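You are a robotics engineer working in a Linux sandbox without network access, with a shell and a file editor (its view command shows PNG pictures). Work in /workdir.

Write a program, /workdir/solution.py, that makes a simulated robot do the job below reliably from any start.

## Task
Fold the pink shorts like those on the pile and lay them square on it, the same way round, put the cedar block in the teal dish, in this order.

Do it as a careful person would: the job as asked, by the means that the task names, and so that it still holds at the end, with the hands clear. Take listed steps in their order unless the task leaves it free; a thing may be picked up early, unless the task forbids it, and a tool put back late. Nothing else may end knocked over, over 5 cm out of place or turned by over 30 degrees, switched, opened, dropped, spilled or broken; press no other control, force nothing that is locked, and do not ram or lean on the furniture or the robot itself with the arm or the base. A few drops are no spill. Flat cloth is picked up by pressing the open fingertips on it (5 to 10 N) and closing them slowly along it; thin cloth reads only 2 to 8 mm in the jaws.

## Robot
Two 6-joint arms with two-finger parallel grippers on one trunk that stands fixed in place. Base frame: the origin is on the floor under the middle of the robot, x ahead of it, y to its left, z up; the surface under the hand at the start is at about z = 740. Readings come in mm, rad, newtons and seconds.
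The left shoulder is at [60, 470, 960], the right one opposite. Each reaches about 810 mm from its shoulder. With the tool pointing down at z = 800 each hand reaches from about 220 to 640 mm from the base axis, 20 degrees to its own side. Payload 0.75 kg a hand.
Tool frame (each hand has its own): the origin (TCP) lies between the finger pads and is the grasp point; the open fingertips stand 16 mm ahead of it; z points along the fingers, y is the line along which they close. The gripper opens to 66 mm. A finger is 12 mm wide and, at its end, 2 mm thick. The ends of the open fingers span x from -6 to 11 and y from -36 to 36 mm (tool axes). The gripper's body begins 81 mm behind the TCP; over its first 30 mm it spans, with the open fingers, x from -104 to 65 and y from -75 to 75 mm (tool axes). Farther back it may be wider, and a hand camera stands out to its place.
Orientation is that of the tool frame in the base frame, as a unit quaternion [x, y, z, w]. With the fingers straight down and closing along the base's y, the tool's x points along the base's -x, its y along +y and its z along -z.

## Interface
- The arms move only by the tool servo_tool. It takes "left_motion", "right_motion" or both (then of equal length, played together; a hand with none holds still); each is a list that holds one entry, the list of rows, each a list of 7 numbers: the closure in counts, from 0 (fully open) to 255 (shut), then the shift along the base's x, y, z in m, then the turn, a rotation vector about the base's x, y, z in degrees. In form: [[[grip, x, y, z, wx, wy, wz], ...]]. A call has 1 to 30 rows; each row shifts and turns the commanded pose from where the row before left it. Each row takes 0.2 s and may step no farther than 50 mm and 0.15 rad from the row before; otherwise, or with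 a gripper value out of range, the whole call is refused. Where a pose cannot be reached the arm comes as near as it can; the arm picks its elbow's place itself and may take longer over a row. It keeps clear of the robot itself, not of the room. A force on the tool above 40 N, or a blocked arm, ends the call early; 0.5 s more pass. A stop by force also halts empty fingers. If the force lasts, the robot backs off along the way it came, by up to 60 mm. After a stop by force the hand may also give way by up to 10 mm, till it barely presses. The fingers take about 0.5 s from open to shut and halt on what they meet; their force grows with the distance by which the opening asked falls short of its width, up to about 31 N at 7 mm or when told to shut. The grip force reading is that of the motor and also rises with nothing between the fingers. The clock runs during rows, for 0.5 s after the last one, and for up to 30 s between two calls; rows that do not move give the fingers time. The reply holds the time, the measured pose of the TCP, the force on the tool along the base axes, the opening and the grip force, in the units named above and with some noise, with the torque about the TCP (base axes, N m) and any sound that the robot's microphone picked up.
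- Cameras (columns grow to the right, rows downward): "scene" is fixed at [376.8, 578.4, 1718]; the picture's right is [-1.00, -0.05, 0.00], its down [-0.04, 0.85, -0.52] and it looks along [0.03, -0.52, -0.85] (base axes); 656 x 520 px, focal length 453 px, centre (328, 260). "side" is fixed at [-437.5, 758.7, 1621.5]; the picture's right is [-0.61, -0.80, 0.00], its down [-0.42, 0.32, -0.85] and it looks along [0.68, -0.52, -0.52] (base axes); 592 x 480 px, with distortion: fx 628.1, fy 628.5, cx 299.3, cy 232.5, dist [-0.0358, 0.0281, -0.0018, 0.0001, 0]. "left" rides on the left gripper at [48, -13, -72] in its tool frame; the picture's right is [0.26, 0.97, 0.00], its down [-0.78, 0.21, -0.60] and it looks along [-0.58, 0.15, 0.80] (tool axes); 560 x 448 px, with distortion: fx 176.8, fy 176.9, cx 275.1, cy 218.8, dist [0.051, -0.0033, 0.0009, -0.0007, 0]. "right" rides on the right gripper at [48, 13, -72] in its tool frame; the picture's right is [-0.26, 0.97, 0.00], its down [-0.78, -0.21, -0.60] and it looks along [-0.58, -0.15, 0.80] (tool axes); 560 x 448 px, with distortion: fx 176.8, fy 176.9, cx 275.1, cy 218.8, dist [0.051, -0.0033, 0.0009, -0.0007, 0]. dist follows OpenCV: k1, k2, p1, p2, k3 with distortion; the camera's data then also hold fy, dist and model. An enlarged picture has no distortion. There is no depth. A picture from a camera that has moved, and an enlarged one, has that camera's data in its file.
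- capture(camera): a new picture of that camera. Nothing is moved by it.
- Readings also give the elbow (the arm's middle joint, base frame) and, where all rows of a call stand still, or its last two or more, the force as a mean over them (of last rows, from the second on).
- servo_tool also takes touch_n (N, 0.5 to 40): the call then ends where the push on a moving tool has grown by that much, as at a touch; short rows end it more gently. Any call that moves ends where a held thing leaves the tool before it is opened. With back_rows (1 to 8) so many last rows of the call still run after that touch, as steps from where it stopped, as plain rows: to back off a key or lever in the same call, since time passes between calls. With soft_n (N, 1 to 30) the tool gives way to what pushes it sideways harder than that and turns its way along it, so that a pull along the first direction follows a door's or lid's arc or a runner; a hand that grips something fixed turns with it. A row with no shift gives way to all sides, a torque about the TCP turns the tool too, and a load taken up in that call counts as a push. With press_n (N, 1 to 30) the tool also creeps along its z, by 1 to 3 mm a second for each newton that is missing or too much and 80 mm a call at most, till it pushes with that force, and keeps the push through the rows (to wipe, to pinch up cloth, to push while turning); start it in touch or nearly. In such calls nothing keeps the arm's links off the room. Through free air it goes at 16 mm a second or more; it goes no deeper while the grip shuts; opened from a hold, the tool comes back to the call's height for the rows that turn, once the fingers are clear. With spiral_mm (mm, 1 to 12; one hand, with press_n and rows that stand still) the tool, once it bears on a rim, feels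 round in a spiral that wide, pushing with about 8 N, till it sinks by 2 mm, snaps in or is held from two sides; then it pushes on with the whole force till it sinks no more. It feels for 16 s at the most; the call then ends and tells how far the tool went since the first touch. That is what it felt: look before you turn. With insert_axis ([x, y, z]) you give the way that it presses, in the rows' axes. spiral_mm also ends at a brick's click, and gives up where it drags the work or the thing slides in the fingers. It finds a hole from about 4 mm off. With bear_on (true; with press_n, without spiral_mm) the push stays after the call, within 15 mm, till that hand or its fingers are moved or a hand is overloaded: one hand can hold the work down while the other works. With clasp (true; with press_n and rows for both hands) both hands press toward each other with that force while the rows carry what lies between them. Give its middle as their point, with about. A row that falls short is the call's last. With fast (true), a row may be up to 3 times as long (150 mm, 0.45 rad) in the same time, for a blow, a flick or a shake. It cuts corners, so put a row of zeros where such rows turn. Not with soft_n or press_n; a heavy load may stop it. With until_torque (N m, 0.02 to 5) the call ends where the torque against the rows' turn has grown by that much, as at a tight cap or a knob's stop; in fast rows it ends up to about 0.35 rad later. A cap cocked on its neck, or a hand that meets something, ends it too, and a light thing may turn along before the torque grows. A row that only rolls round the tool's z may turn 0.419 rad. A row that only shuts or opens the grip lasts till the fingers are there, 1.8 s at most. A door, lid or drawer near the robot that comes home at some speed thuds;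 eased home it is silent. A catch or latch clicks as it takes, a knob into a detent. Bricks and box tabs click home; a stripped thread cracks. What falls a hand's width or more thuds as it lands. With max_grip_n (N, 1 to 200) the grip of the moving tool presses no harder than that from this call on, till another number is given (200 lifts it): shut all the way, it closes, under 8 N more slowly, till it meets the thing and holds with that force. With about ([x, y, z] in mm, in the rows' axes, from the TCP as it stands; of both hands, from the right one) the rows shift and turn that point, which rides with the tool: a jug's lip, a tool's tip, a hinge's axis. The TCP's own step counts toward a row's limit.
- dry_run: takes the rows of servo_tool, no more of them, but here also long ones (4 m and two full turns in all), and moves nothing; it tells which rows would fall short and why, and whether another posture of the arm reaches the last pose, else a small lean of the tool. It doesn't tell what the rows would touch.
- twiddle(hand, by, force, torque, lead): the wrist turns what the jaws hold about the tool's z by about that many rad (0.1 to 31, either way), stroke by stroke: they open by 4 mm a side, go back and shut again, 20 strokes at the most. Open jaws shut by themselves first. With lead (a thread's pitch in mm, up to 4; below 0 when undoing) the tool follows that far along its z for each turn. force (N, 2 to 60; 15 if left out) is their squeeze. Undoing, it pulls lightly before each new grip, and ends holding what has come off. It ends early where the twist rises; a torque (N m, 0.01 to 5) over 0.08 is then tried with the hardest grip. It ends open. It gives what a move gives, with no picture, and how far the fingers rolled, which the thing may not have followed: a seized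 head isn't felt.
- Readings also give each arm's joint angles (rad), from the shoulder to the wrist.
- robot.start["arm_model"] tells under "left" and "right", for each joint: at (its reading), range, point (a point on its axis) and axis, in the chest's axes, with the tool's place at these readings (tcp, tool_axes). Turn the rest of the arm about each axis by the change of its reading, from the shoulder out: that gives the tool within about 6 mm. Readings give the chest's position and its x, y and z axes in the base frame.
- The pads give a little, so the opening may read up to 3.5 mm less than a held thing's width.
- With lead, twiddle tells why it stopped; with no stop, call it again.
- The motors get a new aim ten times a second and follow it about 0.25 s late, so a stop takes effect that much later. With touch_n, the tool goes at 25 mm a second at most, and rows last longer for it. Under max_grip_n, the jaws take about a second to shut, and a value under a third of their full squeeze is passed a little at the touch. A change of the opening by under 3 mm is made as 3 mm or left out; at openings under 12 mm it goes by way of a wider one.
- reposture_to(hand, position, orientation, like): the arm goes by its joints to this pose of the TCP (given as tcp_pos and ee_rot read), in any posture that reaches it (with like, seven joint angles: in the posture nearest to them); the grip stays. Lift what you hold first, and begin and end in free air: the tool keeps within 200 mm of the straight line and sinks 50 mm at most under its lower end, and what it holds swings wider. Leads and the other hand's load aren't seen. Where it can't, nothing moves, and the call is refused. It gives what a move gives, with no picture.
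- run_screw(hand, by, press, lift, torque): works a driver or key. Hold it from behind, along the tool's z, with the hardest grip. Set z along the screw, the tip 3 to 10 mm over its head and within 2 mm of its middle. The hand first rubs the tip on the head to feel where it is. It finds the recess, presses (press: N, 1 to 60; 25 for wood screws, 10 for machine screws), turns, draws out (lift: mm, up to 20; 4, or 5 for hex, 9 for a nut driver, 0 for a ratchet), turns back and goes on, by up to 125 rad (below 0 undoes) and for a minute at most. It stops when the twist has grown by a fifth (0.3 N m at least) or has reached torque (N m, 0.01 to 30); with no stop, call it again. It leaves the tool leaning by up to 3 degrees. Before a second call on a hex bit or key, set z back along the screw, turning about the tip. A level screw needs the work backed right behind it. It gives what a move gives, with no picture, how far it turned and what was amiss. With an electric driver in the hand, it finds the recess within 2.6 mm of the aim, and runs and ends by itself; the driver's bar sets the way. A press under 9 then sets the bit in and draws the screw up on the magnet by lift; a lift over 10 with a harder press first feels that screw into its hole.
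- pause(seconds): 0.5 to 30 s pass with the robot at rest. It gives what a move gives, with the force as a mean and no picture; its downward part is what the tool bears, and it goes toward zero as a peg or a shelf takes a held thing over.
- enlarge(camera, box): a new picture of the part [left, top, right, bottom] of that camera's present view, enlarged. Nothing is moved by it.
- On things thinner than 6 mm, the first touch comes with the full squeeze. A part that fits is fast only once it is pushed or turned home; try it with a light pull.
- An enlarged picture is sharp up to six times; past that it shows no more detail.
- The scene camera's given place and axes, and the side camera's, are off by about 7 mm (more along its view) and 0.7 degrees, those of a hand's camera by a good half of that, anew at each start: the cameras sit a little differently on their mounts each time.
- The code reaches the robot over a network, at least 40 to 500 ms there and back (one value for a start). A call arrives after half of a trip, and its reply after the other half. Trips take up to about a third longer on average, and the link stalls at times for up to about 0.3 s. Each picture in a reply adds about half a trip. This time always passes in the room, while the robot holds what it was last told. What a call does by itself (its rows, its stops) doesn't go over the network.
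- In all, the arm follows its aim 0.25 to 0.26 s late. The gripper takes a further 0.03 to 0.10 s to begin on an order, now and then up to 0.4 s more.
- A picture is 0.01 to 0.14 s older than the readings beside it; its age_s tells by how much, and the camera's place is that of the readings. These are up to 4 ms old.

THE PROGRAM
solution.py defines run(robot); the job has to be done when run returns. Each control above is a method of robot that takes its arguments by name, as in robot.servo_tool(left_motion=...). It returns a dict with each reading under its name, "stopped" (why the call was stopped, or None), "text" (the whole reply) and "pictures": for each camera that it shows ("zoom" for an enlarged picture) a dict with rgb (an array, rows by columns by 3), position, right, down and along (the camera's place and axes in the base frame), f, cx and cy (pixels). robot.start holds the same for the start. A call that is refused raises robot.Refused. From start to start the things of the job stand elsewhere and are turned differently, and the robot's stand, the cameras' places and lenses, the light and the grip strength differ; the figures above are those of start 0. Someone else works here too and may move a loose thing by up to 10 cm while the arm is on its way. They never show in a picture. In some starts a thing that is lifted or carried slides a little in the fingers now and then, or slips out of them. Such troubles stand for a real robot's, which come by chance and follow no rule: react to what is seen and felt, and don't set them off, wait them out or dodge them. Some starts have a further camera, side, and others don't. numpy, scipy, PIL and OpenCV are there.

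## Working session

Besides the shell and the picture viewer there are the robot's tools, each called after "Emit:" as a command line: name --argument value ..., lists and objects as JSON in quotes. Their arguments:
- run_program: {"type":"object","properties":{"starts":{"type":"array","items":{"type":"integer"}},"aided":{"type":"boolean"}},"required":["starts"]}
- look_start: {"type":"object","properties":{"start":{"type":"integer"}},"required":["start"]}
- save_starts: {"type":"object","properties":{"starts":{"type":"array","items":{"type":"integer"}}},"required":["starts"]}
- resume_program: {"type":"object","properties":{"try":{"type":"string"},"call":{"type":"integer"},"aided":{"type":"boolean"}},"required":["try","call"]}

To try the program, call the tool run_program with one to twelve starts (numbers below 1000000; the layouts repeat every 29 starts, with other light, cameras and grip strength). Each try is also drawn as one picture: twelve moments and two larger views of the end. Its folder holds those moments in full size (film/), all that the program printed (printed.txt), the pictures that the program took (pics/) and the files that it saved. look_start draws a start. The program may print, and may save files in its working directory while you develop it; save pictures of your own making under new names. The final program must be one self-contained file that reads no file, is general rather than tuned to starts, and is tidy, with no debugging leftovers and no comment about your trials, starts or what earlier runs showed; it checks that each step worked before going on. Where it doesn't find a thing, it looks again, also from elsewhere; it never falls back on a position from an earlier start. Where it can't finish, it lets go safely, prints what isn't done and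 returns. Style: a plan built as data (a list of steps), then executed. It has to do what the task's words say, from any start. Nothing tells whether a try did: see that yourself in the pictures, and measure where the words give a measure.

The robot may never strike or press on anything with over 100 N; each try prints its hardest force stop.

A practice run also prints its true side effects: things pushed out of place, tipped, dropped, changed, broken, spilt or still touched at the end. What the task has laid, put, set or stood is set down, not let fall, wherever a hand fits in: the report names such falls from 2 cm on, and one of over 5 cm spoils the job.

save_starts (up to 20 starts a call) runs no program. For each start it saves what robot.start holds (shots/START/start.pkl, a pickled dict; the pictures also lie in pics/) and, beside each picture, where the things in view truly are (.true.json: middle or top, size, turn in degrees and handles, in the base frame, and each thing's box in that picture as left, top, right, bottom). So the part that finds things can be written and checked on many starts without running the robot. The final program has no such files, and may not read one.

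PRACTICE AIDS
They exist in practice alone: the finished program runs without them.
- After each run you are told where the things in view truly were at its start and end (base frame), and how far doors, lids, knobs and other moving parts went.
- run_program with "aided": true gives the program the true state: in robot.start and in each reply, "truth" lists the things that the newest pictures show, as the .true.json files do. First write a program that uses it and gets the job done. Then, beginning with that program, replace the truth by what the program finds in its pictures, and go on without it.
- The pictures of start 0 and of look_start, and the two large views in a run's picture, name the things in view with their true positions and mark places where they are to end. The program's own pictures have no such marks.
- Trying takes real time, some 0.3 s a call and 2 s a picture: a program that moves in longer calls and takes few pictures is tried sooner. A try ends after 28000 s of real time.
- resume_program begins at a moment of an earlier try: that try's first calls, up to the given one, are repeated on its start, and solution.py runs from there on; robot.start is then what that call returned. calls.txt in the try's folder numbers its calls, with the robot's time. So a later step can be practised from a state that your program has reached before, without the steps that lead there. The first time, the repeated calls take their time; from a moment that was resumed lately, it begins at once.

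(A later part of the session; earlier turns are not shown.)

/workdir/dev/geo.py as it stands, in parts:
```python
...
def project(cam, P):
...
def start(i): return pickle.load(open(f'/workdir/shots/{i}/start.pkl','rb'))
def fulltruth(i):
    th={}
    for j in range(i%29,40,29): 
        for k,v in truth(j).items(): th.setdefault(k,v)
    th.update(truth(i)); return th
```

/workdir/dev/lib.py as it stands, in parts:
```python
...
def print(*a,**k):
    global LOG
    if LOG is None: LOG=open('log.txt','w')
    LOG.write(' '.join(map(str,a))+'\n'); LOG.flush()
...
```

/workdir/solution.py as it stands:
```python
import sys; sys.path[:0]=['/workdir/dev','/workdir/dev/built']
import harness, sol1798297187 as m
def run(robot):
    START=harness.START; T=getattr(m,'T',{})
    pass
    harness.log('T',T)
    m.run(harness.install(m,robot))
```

```bash
cd /workdir && python3 - <<'E'
import sys; sys.path.insert(0,'dev')
import cv2,numpy as np,geo,glob
ims=[]
for s in (0,7,10,21):
    S=geo.start(s); T=geo.fulltruth(s); c=T['folded blue shorts']['centre']
    for cam in ('right','side','scene'):
        if cam not in S['pictures']: continue
        p=S['pictures'][cam]
        uv=geo.project(p,np.array([[c[0]+a,c[1]+b,z] for a in(-170,170) for b in(-190,190) for z in(740,775)]))
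        lo=np.maximum(np.nanmin(uv,0),0).astype(int); hi=np.minimum(np.nanmax(uv,0),p['rgb'].shape[1::-1]).astype(int)
        im=p['rgb'][lo[1]:hi[1],lo[0]:hi[0]]
        if cam=='right' and im.size:
            k=min(520/im.shape[1],420/im.shape[0]); im=cv2.resize(im,None,fx=k,fy=k,interpolation=cv2.INTER_CUBIC); o=np.zeros((420,520,3),np.uint8); o[:im.shape[0],:im.shape[1]]=im; ims.append(o)
cv2.imwrite('dev/v1.png',np.hstack(ims[:3])[...,::-1])
print(T['folded blue shorts'],T.get('folded yellow shorts'))
E
```

```text
{'name': 'folded blue shorts', 'centre': [342.0, -457.0, 764.0], 'size': [317.0, 278.0, 16.0], 'yaw': -80.0, 'tilt': 0, 'foot_top_z': [756.0, 772.0], 'box': [304, -24, 558, 163]} {'name': 'folded yellow shorts', 'centre': [349.0, -462.0, 748.0], 'size': [317.0, 278.0, 16.0], 'yaw': -83.0, 'tilt': 0, 'foot_top_z': [740.0, 756.0], 'box': [301, 16, 512, 166]}
```

View /workdir/dev/v1.png

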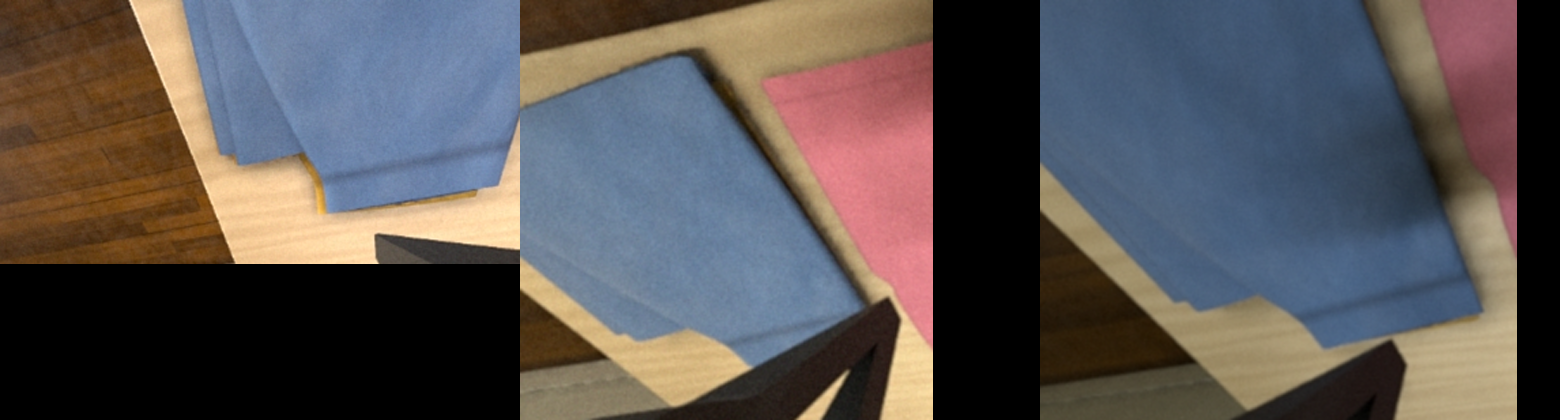

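```bash
cd /workdir && for s in 5 7 10 19 23 26 28 33 37; do echo -n "$s: "; grep " shove:697\| shove:701\|STEP return" runs/023_start$s/log.txt | python3 -c "
import sys,re
for l in sys.stdin:
    if 'STEP' in l: print('\n   RET',end=''); continue
    m=re.search(r'r\[(.*?),(.*?),(.*?)\] e\[.*?,.*?,(.*?)\] F\[.*?,(.*?),(.*?)\]',l).groups()
    print(' |' if ':697' in l else '', (m[1]+':' if ':697' in l else '')+f'{int(m[2])-740}e{m[3]}f{m[5]}',end='')
print()"; done
```

```text
5:  | -580:17e5f2 14e5f4 12e6f13 11e6f23
   RET | -57:0e-12f-6 7e-9f-6 10e-8f-8 12e-5f-6
7:  | -611:17e5f-2 13e5f-1 12e6f5 13e8f15 | -501:18e6f1 16e8f5 15e11f23 15e14f24
   RET | -34:13e1f3 3e-7f-5 5e-8f-6 8e-7f-7 | -154:6e-6f-4 7e-6f-6 10e-4f-5 10e-3f-6
10:  | -712:9e-3f-4 7e-5f-6 11e-2f-4 12e0f0 | -536:16e4f3 14e5f9 13e7f11 12e8f15
19:  | -714:11e-1f-3 8e-3f-8 9e-3f-6 10e-2f-6 | -536:18e6f2 15e7f5 14e9f11 13e11f-2 | -431:15e3f3 14e5f11 13e6f16 12e8f12
   RET | -20:9e-3f0 1e-11f-4 6e-10f-7 9e-8f-8 | -191:7e-5f-2 3e-10f-6 9e-7f-7 11e-6f-7
23:  | -708:11e-1f-1 7e-4f-6 8e-4f-6 9e-4f-6 | -557:14e2f3 14e5f6 12e5f9 11e6f2
   RET | -70:10e-2f3 2e-10f0 4e-11f-2 9e-8f-3 | -223:9e-3f-2 6e-7f-7 9e-5f-6 10e-4f-5
26:  | -653:14e2f-1 12e2f2 12e4f2 12e5f5 | -513:15e3f1 14e5f7 14e8f10 13e9f12
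   RET | -23:11e-1f3 1e-10f-6 4e-11f-6 7e-10f-7 | -174:2e-10f-5 6e-10f-6 9e-8f-8 10e-7f-8
28:  | -640:15e3f1 10e1f-2 10e1f-2 10e2f2 | -523:17e5f3 14e6f5 13e7f10 12e9f10
   RET | -53:13e1f2 1e-9f-6 5e-9f-6 9e-7f-5 | -181:7e-5f-3 6e-7f-6 10e-4f-6 11e-3f-5
33:  | -580:13e1f2 13e3f2 13e5f10 13e7f9
   RET | -49:6e-6f-2 0e-14f-8 9e-9f-8 10e-8f-6
37:  | -668:13e1f-2 13e3f-2 13e4f-3 13e7f8 | -541:17e5f2 15e7f8 13e8f23 12e9f16
   RET | -66:12e0f2 1e-9f-7 8e-6f-6 10e-5f-5 | -205:10e-2f-1 6e-5f-6 7e-6f-5 11e-3f-5
```

```bash
cd /workdir; ls; ls dev; wc -l dev/p1.py dev/p2.py dev/p3.py; cat dev/mk.sh; cat dev/harness.py
```

```text
dev
pics
runs
shots
solution.py
start0
__pycache__
built
cal.py
cal28.pkl
cal3.pkl
cal40.pkl
cal7.pkl
calrun.py
e1.py
exp008.py
exp012.py
exp013.py
fitj.py
geo.py
harness.py
hs.py
lg.sh
lib.py
m0.png
m1.png
m2.png
m3.png
mk.sh
mock.py
mont.py
mv.py
p1.py
p2.py
p2_021.py
p3.py
p3_019.py
p3_021.py
ps.py
pv.py
slit.py
sol.py
stat.py
sum.py
t1.py
t2.py
t3.py
t4.py
tab.py
v.png
v1.png
vis.py
  115 dev/p1.py
  372 dev/p2.py
  484 dev/p3.py
  971 total
#!/bin/bash
# builds a practice solution.py from the parts; $1 = python text that may change T per START
cd /workdir; n=$(date +%s); cat dev/p1.py dev/p2.py dev/p3.py > dev/sol.py; mkdir -p dev/built; cp dev/sol.py dev/built/sol$n.py
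cat > solution.py <<F
import sys; sys.path[:0]=['/workdir/dev','/workdir/dev/built']
import harness, sol$n as m
def run(robot):
    START=harness.START; T=getattr(m,'T',{})
    ${1:-pass}
    harness.log('T',T)
    m.run(harness.install(m,robot))
F
python3 -c "import sys; sys.path.insert(0,'dev'); import sol"
"""logging only"""
import os,sys,time,pickle,numpy as np,json
START=int(os.getcwd().split('start')[-1].split('_')[0])
LOG=open('log.txt','w'); T0=time.time(); truth={}; ST={}
def log(*a): LOG.write(' '.join(map(str,a))+'\n'); LOG.flush()
def I(a,n=0): return str((np.round(np.array(a,float),n) if n else np.round(np.array(a,float)).astype(int)).tolist()).replace(' ','')
class Wrap:
    def __init__(s,r): s._r=r; s.start=r.start; s.Refused=r.Refused; s.n=0; s.take(r.start)
    def take(s,r):
        for t in r.get('truth') or []: truth.setdefault(t['name'],{}).update(t)
    def __getattr__(s,k):
        f=getattr(s._r,k)
        def call(**kw):
            r=f(**kw); s.n+=1; s.take(r)
            if k=='servo_tool':
                a=ST['job'].arms; fr=sys._getframe(1)
                while fr.f_code.co_name in('move','grip','<genexpr>'): fr=fr.f_back
                o=[]
                for h in('left','right'):
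                    if h+'_motion' in kw:
                        from scipy.spatial.transform import Rotation as R
                        tip=np.array(r[h+'_tcp_pos'])+R.from_quat(r[h+'_ee_rot']).apply([0,0,16])
                        Q=R.from_quat(r[h+'_ee_rot']); o.append(f"{h[0]}{I(tip+a.offset[h])} e{I(tip-a.sent[h][0])} F{I(r[h+'_contact_force'])} w={r[h+'_grip_width']} g={r[h+'_grasp_force']} M{I(r[h+'_torque'],2)} a{I((Q*a.sent[h][1].inv()).as_rotvec(degrees=True),1)} tilt={np.degrees(np.arcsin((Q*a.skew[h]).apply([0,1,0])[2])):.1f}")
                x=' | '.join(l[:200] for l in r['text'].split('\n') if ': [' not in l and not l.startswith(('t:','left_g','right_g','stopped','stops so')))
                log(s.n,f"{fr.f_code.co_name}:{fr.f_lineno} t={r['t']}",*o,('!! '+(r['stopped'] or '')[:80]+x) if r['stopped'] or x else '')
            return r
        return call
def install(m,robot):
    w=Wrap(robot); names={id(v):k for k,v in vars(m).items() if type(v).__name__=='Shape'}
    def note(kind,*a):
        if kind=='job': ST['job']=a[0]
        elif kind=='find':
            shape,pose,match,share,P=a; e=ST['job'].eyes.errors; n=names[id(shape)]; t=''
            tn={'PILE':'folded blue shorts','PACKET':'folded blue shorts','BLOCK':'cedar block','DISH':'teal dish'}.get(n)
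            if tn and 'centre' in truth.get(tn,{}): t='err'+I([*(pose[:2]-truth[tn]['centre'][:2]),(pose[2]-truth[tn]['yaw']+45)%90-45],1)
            log(' FIND',n,I(pose,1),t,round(float(match),2),round(float(share),2),*[p.camera[0]+I(p.error-e[p.camera],1)+'off'+I(p.true_place(ST['job'].arms.read(p.camera)[0])-ST['job'].arms.read(p.camera)[0]) for p in P if p.camera in('left','right')])
        elif kind=='snap':
            for c in ('scene',)+(('right',) if a[0] in('end','test','failed','test2','hang2','pressed','shut') else ()): w.capture(camera=c)
            t=truth.get('pink shorts')
            if t:
                log(' SNAP',a[0],w.n,I(t['own_corners']),I(t['neck']),t['top_z'])
                b=truth.get('folded blue shorts')
                if a[0] in('end','hang2','laid2','final') and b:
                    F=m.Frame(*b['centre'][:2],b['yaw']+90); P=np.array(t['own_corners']+[t['neck']]); q=F.local(P)+[139,-158.5]
                    log(' RESULT',a[0],'HR,HL,WL,WR,S',I(np.c_[q,P[:,2]-772]),t['top_z']-772,'pile',I(b['centre'][:2]),b['yaw']+90)
            pickle.dump((ST['job'].eyes.errors,truth,ST['job'].pile),open('state.pkl','wb')) if 0 else None
            json.dump(dict(errors={k:v.tolist() for k,v in ST['job'].eyes.errors.items()},truth=truth,pile=ST['job'].pile and [ST['job'].pile.x,ST['job'].pile.y,ST['job'].pile.yaw]),open('state.json','w'))
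        elif kind=='truth':
            w.capture(camera='scene'); t=truth['pink shorts']; return np.array(t['own_corners']+[t['neck']])
        elif kind=='step':
            log('STEP',a[0],f'W={time.time()-T0:.0f}')
            if a[0]=='centre_shorts':
                j=ST['job']; t=truth.get('pink shorts')
                log(' CAL',I(j.shorts,1),t and I(j.shorts[:2]-t['neck'][:2]),*[k+I(v,1) for k,v in j.eyes.errors.items()],I(list(j.arms.offset.values())))
            if a[0]=='fetch_pile': note('snap','halved')
        else: log(' '+kind,*[I(x,1) if not isinstance(x,str) else x for x in a])
    m.note=note; m.print=lambda *a:(log('PRINT',*a),print(*a))
    return w
```

```bash
cd /workdir; cat dev/p1.py; cat dev/p2.py
```

```text
import re
from dataclasses import dataclass

import cv2
import numpy as np
from scipy.ndimage import map_coordinates
from scipy.optimize import least_squares
from scipy.spatial.transform import Rotation as Rot

TABLE = 740.0
UP = np.array([0.0, 0.0, 1.0])


def turn(degrees, axis=UP):
    return Rot.from_rotvec(np.radians(degrees) * np.asarray(axis))


def heading(vector):
    return float(np.degrees(np.arctan2(vector[1], vector[0])))


def at_height(point, z):
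    return np.array([point[0], point[1], z], float)


@dataclass
class Frame:
    """A place on the table with its own axes: u leads away from the robot, v to the left."""
    x: float
    y: float
    yaw: float

    @property
    def u(self):
        return turn(self.yaw).apply([1.0, 0.0, 0.0])

    @property
    def v(self):
        return turn(self.yaw).apply([0.0, 1.0, 0.0])

    def at(self, u, v, z=TABLE):
        return np.array([self.x, self.y, z]) + np.multiply.outer(u, self.u) + np.multiply.outer(v, self.v)

    def local(self, point):
        return (np.asarray(point)[..., :2] - [self.x, self.y]) @ np.array([self.u[:2], self.v[:2]]).T


# ---------------------------------------------------------------- pictures

# Hues are (log red/green, log blue/green), taken against that of the bare table.
WOOD_HUE = np.array([0.13, -0.27])
HUES = {"table": (0.0, 0.0), "pink": (0.35, 0.35), "blue": (-0.32, 0.47), "teal": (-0.62, 0.26),
        "cedar": (0.37, 0.0), "yellow": (0.12, -0.6), "robot": (-0.12, 0.25)}
LABEL = {name: index for index, name in enumerate(HUES)}


class Picture:
    """A picture with every pixel sorted by hue, and the camera that took it.

    A camera's error is a rotation vector in degrees and a shift in mm, both in its own axes.
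    """

    def __init__(self, camera, data, error):
        self.camera = camera
        self.place = np.array(data["position"], float)
        self.axes = np.array([data["right"], data["down"], data["along"]], float).T
        self.focus = np.array([data["f"], data.get("fy", data["f"])])
        self.centre = np.array([data["cx"], data["cy"]])
        self.lens = data.get("dist", [0.0] * 5)
        self.error = np.array(error, float)
        self.tones = np.log(cv2.GaussianBlur(data["rgb"].astype(np.float32), (0, 0), 0.8) + 8)
        self.labels = self.sort_pixels()

    def pixels(self, points, error=None):
        error = self.error if error is None else error
        local = ((points - self.place) @ self.axes - error[3:]) @ Rot.from_rotvec(error[:3], degrees=True).as_matrix()
        x, y = np.moveaxis(local[..., :2] / np.maximum(local[..., 2:], 1.0), -1, 0)
        k1, k2, p1, p2, k3 = self.lens
        r2 = np.minimum(x * x + y * y, 5.0)
        gain = 1 + r2 * (k1 + r2 * (k2 + r2 * k3))
        bent = [x * gain + 2 * p1 * x * y + p2 * (r2 + 2 * x * x), y * gain + p1 * (r2 + 2 * y * y) + 2 * p2 * x * y]
        return np.stack(bent, -1) * self.focus + self.centre

    @staticmethod
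    def sample(image, pixels, outside):
        return map_coordinates(image, [pixels[..., 1], pixels[..., 0]], order=0, cval=outside)

    def labels_at(self, pixels):
        return self.sample(self.labels, pixels, LABEL["robot"])

    def sort_pixels(self):
        red, green, blue = np.moveaxis(self.tones, -1, 0)
        hue = np.stack([red - green, blue - green], -1)
        x, y = np.mgrid[200:800:8, -560:560:8]
        top = self.pixels(np.stack([x, y, np.full_like(x, TABLE)], -1).reshape(-1, 3))
        seen = np.stack([self.sample(plane, top, np.nan) for plane in (hue[..., 0], hue[..., 1], green)], -1)
        wood = np.append(WOOD_HUE, np.log(170.0))
        for _ in range(3):
            like = (np.linalg.norm(seen[:, :2] - wood[:2], axis=1) < 0.15) & (seen[:, 2] > wood[2] - 0.6)
            if like.sum() > 50:
                wood = np.median(seen[like], axis=0)
        apart = np.linalg.norm(hue[..., None, :] - wood[:2] - np.array(list(HUES.values())), axis=-1)
        labels = apart.argmin(-1).astype(np.uint8)
        dim = np.isin(labels, (LABEL["table"], LABEL["yellow"])) & (green < wood[2] - 0.62)
        labels[dim | (np.max([red, green, blue], axis=0) < wood[2] - 1.35)] = LABEL["robot"]
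        return labels

    def true_place(self, point):
        """Where a point that rides with the camera truly is, given where the readings put it."""
        local = Rot.from_rotvec(self.error[:3], degrees=True).apply((point - self.place) @ self.axes)
        return self.place + self.axes @ (local + self.error[3:])


# ---------------------------------------------------------------- finding things

@dataclass
class Shape:
    """An outline in a thing's own frame: its corners (u, v, height) run clockwise, its sides reach down to foot.

    Each bend is a function that gives the shift of the points for one unit of a further parameter.
    """
    colour: str
    corners: np.ndarray
    foot: float
    yaws: range
    bends: tuple = ()
    usual: tuple = ()

    def __post_init__(self):
        self.corners = np.array(self.corners, float)
        self.top = TABLE + self.corners[:, 2].max()
        points, normals = [], []
        for a, b in zip(self.corners, np.roll(self.corners, -1, axis=0)):
            count = max(1, int(np.linalg.norm(b - a) / 5))
            points += [a + (b - a) * (i + 0.5) / count for i in range(count)]
            normals += [np.cross(UP, b - a) / np.hypot(*(b - a)[:2])] * count
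        self.points, self.normals = np.array(points), np.array(normals)

    def place(self, pose, points):
        """Own points (u, v, height) in the base frame; pose is x, y, yaw and the amounts of the bends."""
        points = np.array(points, float)
        u, v = own = points.T[:2]
        for amount, bend in zip(pose[3:], self.bends):
            du, dv = bend(*own)
            u, v = u + amount * du, v + amount * dv
        return Frame(*pose[:3]).at(u, v) + np.multiply.outer(points.T[2], UP)

    def edges(self, pose, eye):
        """The points and normals of the silhouette as seen from eye."""
        points, normals = self.place(pose, self.points), turn(pose[2]).apply(self.normals)
        facing = np.clip(((eye - points) * normals).sum(1) / 20, 0, 1)
        points[:, 2] += facing * (TABLE + self.foot - points[:, 2])
        return points, normals


def evidence(pictures, points, colour):
    """For each point: 1 where all cameras that see it show this colour, -1 where none does, 0 where it is hidden."""
    labels = np.array([picture.labels_at(picture.pixels(points)) for picture in pictures])
    views = (labels != LABEL["robot"]).sum(0)
    return ((2 * (labels == LABEL[colour]).sum(0) - views) / np.maximum(views, 1)).astype(np.float32)


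def pink_extent(pictures, frame, us, vs, z):
    """The last of the vs up to which the strip over us is pink."""
    points = frame.at(*np.meshgrid(us, vs), z)
    return vs[np.cumsum(evidence(pictures, points, "pink").mean(1)).argmax()]


def find_slit(picture, frame):
    """How far to the left of the frame's origin a thin line runs through the cloth along u, or None."""
    us, vs = np.arange(-40.0, 41.0, 2.0), np.arange(-42.0, 43.0)
    best = (0.02, None)
    for slant in np.arange(-0.12, 0.13, 0.03):
        u, v = np.meshgrid(us, vs)
        pixels = picture.pixels(frame.at(u, v + slant * u, TABLE + 4)).astype(np.float32)
        tones = cv2.remap(picture.tones, pixels[..., 0], pixels[..., 1], cv2.INTER_LINEAR)
        left, middle, right = tones[16:], tones[8:-8], tones[:-16]
        apart = np.linalg.norm(middle - (left + right) / 2, axis=-1) - np.linalg.norm(left - right, axis=-1) / 2
        score = np.median(apart, axis=1)
        if score.max() > best[0]:
            best = (score.max(), vs[8 + score.argmax()])
    note("slit", best[0] * 100, best[1] if best[1] is not None else 999)
    return best[1]


def rough_pose(shape, pictures, near=None):
    """The best match of the filled outline with the table seen from above, and its share of a full match."""
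    size = np.linalg.norm(shape.corners[:, :2], axis=1).max()
    cell = 5.0 if size > 100 else 2.5
    x, y = np.mgrid[50:900:cell, -850:700:cell]
    seen = evidence(pictures, np.stack([x, y, np.full_like(x, shape.top)], -1), shape.colour)
    allowed = np.hypot(x - near[0], y - near[1]) < near[2] if near else x > 0
    half = int(size / cell) + 6
    bent = list(shape.usual) or [0.0] * len(shape.bends)
    best = (-2.0, None)
    for yaw in shape.yaws:
        corners = shape.place([0, 0, yaw, *bent], shape.corners)[:, 1::-1] / cell + half
        inside = cv2.fillPoly(np.zeros((2 * half + 1,) * 2, np.float32), [corners.round().astype(np.int32)], 1)
        kernel = 2 * inside - cv2.dilate(inside, np.ones((9, 9)))
        match = cv2.filter2D(seen, -1, kernel / np.abs(kernel).sum(), borderType=cv2.BORDER_CONSTANT)
        index = np.unravel_index(np.where(allowed, match, -1).argmax(), match.shape)
        if match[index] > best[0]:
            best = (match[index], [x[index], y[index], yaw, *bent])
    return np.array(best[1]), best[0]


def edge_hits(picture, shape, pose, window):
    """For each point of the outline, the nearest pixel on its normal, within window mm, where the colour ends."""
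    points, normals = shape.edges(pose, picture.place)
    origin = picture.pixels(points)
    along = picture.pixels(points + np.cross(normals, UP)) - origin
    out = along[:, ::-1] * [1, -1]
    out /= np.linalg.norm(out, axis=1, keepdims=True) + 1e-9
    outward = ((picture.pixels(points + normals) - origin) * out).sum(1)
    out *= np.sign(outward)[:, None]
    steps = np.arange(-70, 70, 0.5)
    labels = picture.labels_at(origin[:, None] + steps[:, None] * out[:, None])
    own, hidden = labels == LABEL[shape.colour], labels == LABEL["robot"]
    ends = own[:, :-12] & own[:, 4:-8] & ~own[:, 5:-7] & ~own[:, 12:] & ~hidden[:, 12:]
    offsets = steps[4:-8] + 0.25
    away = np.where(ends, np.abs(offsets), np.inf)
    found = away.min(1) < np.maximum(window * np.abs(outward), 2.0)
    return found, (origin + offsets[away.argmin(1)][:, None] * out)[found], out[found], np.abs(outward)[found]


def fit_outline(shape, pose, pictures, doubts, windows):
    """Fit the pose and each camera's error to the edges. Returns the pose and the share of the outline that was met."""
    size, expected = len(pose), [picture.error.copy() for picture in pictures]
    spread = np.concatenate([np.repeat(doubt, 3) for doubt in doubts])
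    state = np.concatenate([pose, np.zeros(len(spread))])
    loose = np.array([200.0, 200.0, 45.0] + [20.0] * len(shape.bends))
    for window in windows:
        hits = [edge_hits(picture, shape, state[:size], window) for picture in pictures]

        def misses(guess):
            parts = [(guess[:size] - pose) / loose, guess[size:] / spread]
            for i, (picture, (found, pixels, out, scale)) in enumerate(zip(pictures, hits)):
                points = shape.edges(guess[:size], picture.place)[0][found]
                error = expected[i] + guess[size + 6 * i:size + 6 * i + 6]
                miss = ((picture.pixels(points, error) - pixels) * out).sum(1) / np.hypot(1.0, scale * window / 5)
                parts.append(0.4 * np.sign(miss) * np.sqrt(np.log1p(miss * miss)))
            return np.concatenate(parts)

        state = least_squares(misses, state, x_scale=np.concatenate([np.ones(size), spread]), max_nfev=12).x
        for i, picture in enumerate(pictures):
            picture.error = expected[i] + state[size + 6 * i:size + 6 * i + 6]
    return state[:size], np.any([hit[0] for hit in hits], axis=0).mean()


def raised(corners, height):
    return np.column_stack([corners, np.broadcast_to(height, len(corners))])


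def rectangle(length, width, height):
    return raised(np.array([(-1, -1), (-1, 1), (1, 1), (1, -1)]) * [length / 2, width / 2], height)


# The shorts' frame has its origin in the middle of the waistband; the legs lie toward -u.
LENGTH = 480.0
LEFT_HALF = np.array([(0, 36), (0, 317), (172, 301), (192, 286), (220, 285), (262, 277), (325, 258), (398, 224),
                      (441, 199), (480, 197)], float) - [LENGTH, 0]
RIGHT_HALF = LEFT_HALF[::-1] * [1, -1]
CROTCH = np.array([(160, -20), (176, -16), (187, -9), (192, 0), (187, 9), (176, 16), (160, 20)], float) - [LENGTH, 0]
FLAT = raised(np.vstack([LEFT_HALF, RIGHT_HALF, CROTCH]), 5)

SHORTS = Shape("pink", FLAT, 3, range(-30, 31, 3))
JOINED = Shape("pink", raised(np.vstack([LEFT_HALF, RIGHT_HALF]), 5), 3, range(-30, 31, 3), usual=(42, 0, 0, 0), bends=(
    lambda u, v: (-np.abs(v) / LENGTH, np.sign(v) * u / LENGTH),       # the halves swing in about the waistband
    lambda u, v: (0 * u, np.sign(v) * np.minimum(u / 192 + 1.5, 0)),   # the legs shear inward
    lambda u, v: (0 * u, (u / LENGTH) ** 2),                           # the whole is bowed sideways
    lambda u, v: (v / 317, 0 * u)))                                    # one half lies ahead of the other
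HALVED = Shape("pink", raised(np.vstack([RIGHT_HALF[:-1], [(-LENGTH, -30), (0, 0)]]), 11), 3, range(-30, 31, 3), bends=(
    lambda u, v: (0 * u, (v > -35) * (1 + u / LENGTH)),                # the fold's edge at the waistband
    lambda u, v: (0 * u, (v > -35) * -u / LENGTH)))                    # and at the hem
PILE_SIZE, PILE_TOP = np.array([278.0, 317.0]), TABLE + 32
PILE = Shape("blue", [(-135, -120, 28), (-135, 152, 32), (134, 152, 32), (134, -36, 32), (95, -39, 30), (63, -58, 26),
                      (63, -135, 20), (50, -138, 20), (50, -151, 18), (-67, -137, 20)], 17, range(-30, 31, 3))
PACKET = Shape("pink", [(-139, -125, 48), (-139, 148, 52), (136, 148, 50), (136, -50, 44), (95, -52, 44), (50, -78, 42),
                        (45, -152, 40), (-60, -142, 42)], 33, range(-30, 31, 3))
BLOCK = Shape("cedar", rectangle(55, 36, 22), 0, range(-90, 90, 6))
DISH = Shape("teal", rectangle(108, 108, 22), 12, range(-45, 45, 6))


# ---------------------------------------------------------------- arms

LEFT, RIGHT = HANDS = ("left", "right")
SHOULDER = {LEFT: np.array([60.0, 470.0, 960.0]), RIGHT: np.array([60.0, -470.0, 960.0])}
UPPER_ARM, FOREARM, WRIST_TO_TIP, TCP_TO_TIP, OPEN = 305.8, 300.0, 215.7, 16.0, 66.0


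def attitude(yaw=0.0, lean=0.0):
    """Fingers down and closing across the heading yaw, their tips leaning toward it."""
    return turn(yaw) * turn(-lean, [0.0, 1.0, 0.0]) * Rot.from_quat([0, 1, 0, 0])


def room(hand, tip, tools):
    """How far, in mm or their like, the arm stays from its limits for each tool attitude (as matrices)."""
    def dot(a, b):
        return (a * b).sum(-1)

    along = tools[..., 2]
    wrist = tip - WRIST_TO_TIP * along - SHOULDER[hand]
    span, swing = np.linalg.norm(wrist, axis=-1), np.arctan2(wrist[..., 1], wrist[..., 0])
    spread = np.clip((UPPER_ARM ** 2 + span ** 2 - FOREARM ** 2) / (2 * UPPER_ARM * span), -1, 1)
    drop = np.arccos(wrist[..., 2] / span) - np.arccos(spread)
    elbow = UPPER_ARM * np.stack([np.sin(drop) * np.cos(swing), np.sin(drop) * np.sin(swing), np.cos(drop)], -1)
    forearm = (wrist - elbow) / np.linalg.norm(wrist - elbow, axis=-1, keepdims=True)
    side = np.stack([-np.sin(swing), np.cos(swing), 0 * swing], -1)
    bend = np.arccos(np.clip(dot(forearm, along), -1, 1))
    twist = np.arctan2(dot(along, side), dot(along, np.cross(side, forearm)))
    hinge = np.cross(forearm, along)
    roll = np.arctan2(dot(np.cross(hinge, tools[..., 1]), along), dot(hinge, tools[..., 1]))
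    return np.min([585 - span, (1.4 - drop) * 300, (2.1 - bend) * 200, (bend - 0.15) * 200,
                   (1.9 - np.abs(twist)) * 100, (2.9 - np.abs(roll)) * 100], axis=0)


def within_reach(hand, tip, tool, cheap, dear, ratio=3.0, limits=(60, 45)):
    """The attitude tool, turned as little as it takes to reach tip: rather about the axis cheap than about dear."""
    a, b = np.mgrid[-limits[0]:limits[0] + 1:2.0, -limits[1]:limits[1] + 1:1.5].reshape(2, -1)
    tools = Rot.from_rotvec(np.outer(b, dear), degrees=True) * Rot.from_rotvec(np.outer(a, cheap), degrees=True) * tool
    return tools[np.argmin(np.hypot(a, ratio * b) + 10 * np.maximum(0, 8 - room(hand, tip, tools.as_matrix())))]


def reachable(hand, tip, tool):
    return tip, within_reach(hand, tip, tool, np.array([1.0, 0, 0]), np.array([0, 1.0, 0]), ratio=1.0)


class Arms:
    """Moves the fingertips. A waypoint maps hands to (tip, attitude) or (tip, attitude, opening)."""

    def __init__(self, robot):
        self.robot, self.reading = robot, robot.start
        self.skew = {hand: Rot.identity() for hand in HANDS}    # true attitude = read attitude * skew
        self.offset = {hand: np.zeros(3) for hand in HANDS}     # true tip = read tip + offset
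        self.opening = {hand: OPEN for hand in HANDS}
        self.sent = {hand: self.read(hand) for hand in HANDS}

    def read(self, hand):
        tool = Rot.from_quat(self.reading[hand + "_ee_rot"])
        return self.reading[hand + "_tcp_pos"] + tool.apply(TCP_TO_TIP * UP), tool

    def tip(self, hand):
        return self.read(hand)[0] + self.offset[hand]

    def aim(self, hand):
        return self.sent[hand][0] + self.offset[hand], self.sent[hand][1] * self.skew[hand]

    def width(self, hand):
        return self.reading[hand + "_grip_width"]

    def shifted(self, hands, shift):
        return {hand: (self.aim(hand)[0] + shift, self.aim(hand)[1]) for hand in hands}

    def lifted(self, hands, shift):
        return {hand: reachable(hand, *point) for hand, point in self.shifted(hands, shift).items()}

    def holding(self, hands):
        return all(self.width(hand) > 1.0 for hand in hands)

    def states(self, way, step):
        """The commanded tip, attitude and opening of each hand, row by row."""
        now = {hand: (*self.sent[hand], self.opening[hand]) for hand in HANDS if any(hand in point for point in way)}
        for point in way:
            goal = dict(now)
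            for hand, (tip, tool, *opening) in point.items():
                goal[hand] = (tip - self.offset[hand], tool * self.skew[hand].inv(), (*opening, now[hand][2])[0])
            turns = {hand: (goal[hand][1] * now[hand][1].inv()).as_rotvec() for hand in now}
            count = int(np.ceil(max(1, *(np.linalg.norm(goal[hand][0] - now[hand][0]) / step for hand in now),
                                    *(np.linalg.norm(turns[hand]) / 0.14 for hand in now))))
            for share in np.arange(1, count + 1) / count:
                yield {hand: (tip + share * (goal[hand][0] - tip), Rot.from_rotvec(share * turns[hand]) * tool,
                              opening + share * (goal[hand][2] - opening)) for hand, (tip, tool, opening) in now.items()}
            now = goal

    def move(self, *way, step=46.0, **options):
        """Go through the waypoints. Returns whether the hands got to the last one."""
        states = list(self.states(way, step))
        for first in range(0, len(states), 30):
            rows = {hand: [] for hand in states[0]}
            for state in states[first:first + 30]:
                for hand, (tip, tool, opening) in state.items():
                    last_tip, last_tool = self.sent[hand]
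                    shift = tip - last_tip - tool.apply(TCP_TO_TIP * UP) + last_tool.apply(TCP_TO_TIP * UP)
                    rows[hand].append([float(np.clip(255 * (1 - opening / OPEN), 0, 255)), *(shift / 1000).tolist(),
                                       *(tool * last_tool.inv()).as_rotvec(degrees=True).tolist()])
                    self.sent[hand], self.opening[hand] = (tip, tool), opening
            self.reading = self.robot.servo_tool(**{hand + "_motion": [rows[hand]] for hand in rows}, **options)
            short = re.findall(r"(left|right) hand out of reach.*?row (\d+).*?short by ([\d.]+)", self.reading["text"])
            if self.reading["stopped"]:
                self.sent.update({hand: self.read(hand) for hand in rows})
            elif short:
                for hand, (tip, tool, self.opening[hand]) in states[first + int(short[0][1]) - 1].items():
                    self.sent[hand] = (tip, tool)
                self.sent.update({hand: self.read(hand) for hand, _, gap in short if float(gap) > 10})
            if self.reading["stopped"] or short:
                return False
        return True

    def grip(self, hands, opening, **options):
        return self.move({hand: (*self.aim(hand), opening) for hand in hands}, **options)

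    def settle(self, point):
        """Take out most of what the soft joints trail sideways behind this waypoint; returns it so corrected."""
        return {hand: (tip + 0.8 * (tip - self.tip(hand)) * [1, 1, 0], *rest) for hand, (tip, *rest) in point.items()}

    def press(self, spots, depth=10.0):
        """Come down on the spots (waypoints for the fingertips) and bear on them."""
        def above(point, height):
            return {hand: (tip + (height + heel(tool)) * UP, tool, *rest) for hand, (tip, tool, *rest) in point.items()}

        def heel(tool):
            return max(tool.apply([-11.0, 0.0, 0.0])[2], tool.apply([6.0, 0.0, 0.0])[2])

        if not self.move(above(spots, 50), above(spots, 12)):
            return False
        spots = self.settle(spots)
        pressed = self.move(above(spots, 3), above(spots, -depth / 2), above(spots, -depth))
        return pressed or all(self.aim(hand)[0][2] < min(spots[hand][0][2], self.tip(hand)[2]) - 2 for hand in spots)

    def pinch(self, spots, depth, first=OPEN):
        """Gather flat cloth between the fingers; a part stroke to the opening first deepens the catch."""
        if not self.press(spots, depth):
            return False
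        note("snap", "pressed")
        if first < OPEN:
            down, up = self.shifted(spots, 0), self.shifted(spots, 40 * UP)
            self.grip(spots, first)
            self.move(up, step=25)
            self.move({hand: (*up[hand], OPEN) for hand in spots})
            self.move(down, step=15)
        self.grip(spots, 0.0, max_grip_n=T["squeeze"])
        note("snap", "shut")
        return True


class Eyes:
    """Finds things. The first survey learns each camera's error; each later one tells where the fingertips truly are."""

    def __init__(self, robot, arms):
        self.robot, self.arms = robot, arms
        self.fixed = [camera for camera in ("scene", "side") if camera in robot.start["pictures"]]
        self.errors, self.pictures = {}, []

    def look(self, hands):
        return [Picture(camera, self.robot.capture(camera=camera)["pictures"][camera], self.errors.get(camera, np.zeros(6)))
                for camera in (*hands, *self.fixed)]

    def calibrate(self, shape):
        pictures = self.look(HANDS)
        doubts = [(3.0, 5.0) if picture.camera in HANDS else (0.5, 5.0) for picture in pictures]
        pose, share = fit_outline(shape, rough_pose(shape, pictures)[0], pictures, doubts, (45, 30, 18, 10, 7))
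        if share < 0.7:
            return None
        for picture in pictures:
            self.errors[picture.camera] = picture.error
        self.correct_hands(pictures)
        return pose

    def correct_hands(self, pictures):
        for picture in pictures:
            if picture.camera in HANDS:
                tip, tool = self.arms.read(picture.camera)
                self.arms.offset[picture.camera] = (picture.true_place(tip) - tip) * [1, 1, 0]
                self.arms.skew[picture.camera] = Rot.from_rotvec(tool.inv().apply(picture.axes @ picture.error[:3]), degrees=True)

    def find(self, shape, pictures, near=None, least=0.5):
        """The pose of the shape in these pictures, or None."""
        pose, match = rough_pose(shape, pictures, near)
        doubts = [(0.8, 4.0) if picture.camera in HANDS else (0.1, 1.0) for picture in pictures]
        windows = (40, 25, 14, 8) if shape.colour == "pink" else (20, 12, 7)
        pose, share = fit_outline(shape, pose, pictures, doubts, windows)
        note("find", shape, pose, match, share, pictures)
        return pose if match > 0.2 and share >= least else None

    def sight(self, shape, hands, near=None, least=0.5):
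        """Find the shape, and learn from it where these hands truly are in their present posture."""
        self.pictures = self.look(hands)
        pose = self.find(shape, self.pictures, near, least)
        if pose is not None:
            self.correct_hands(self.pictures)
        return pose


def note(*args):
    pass
```

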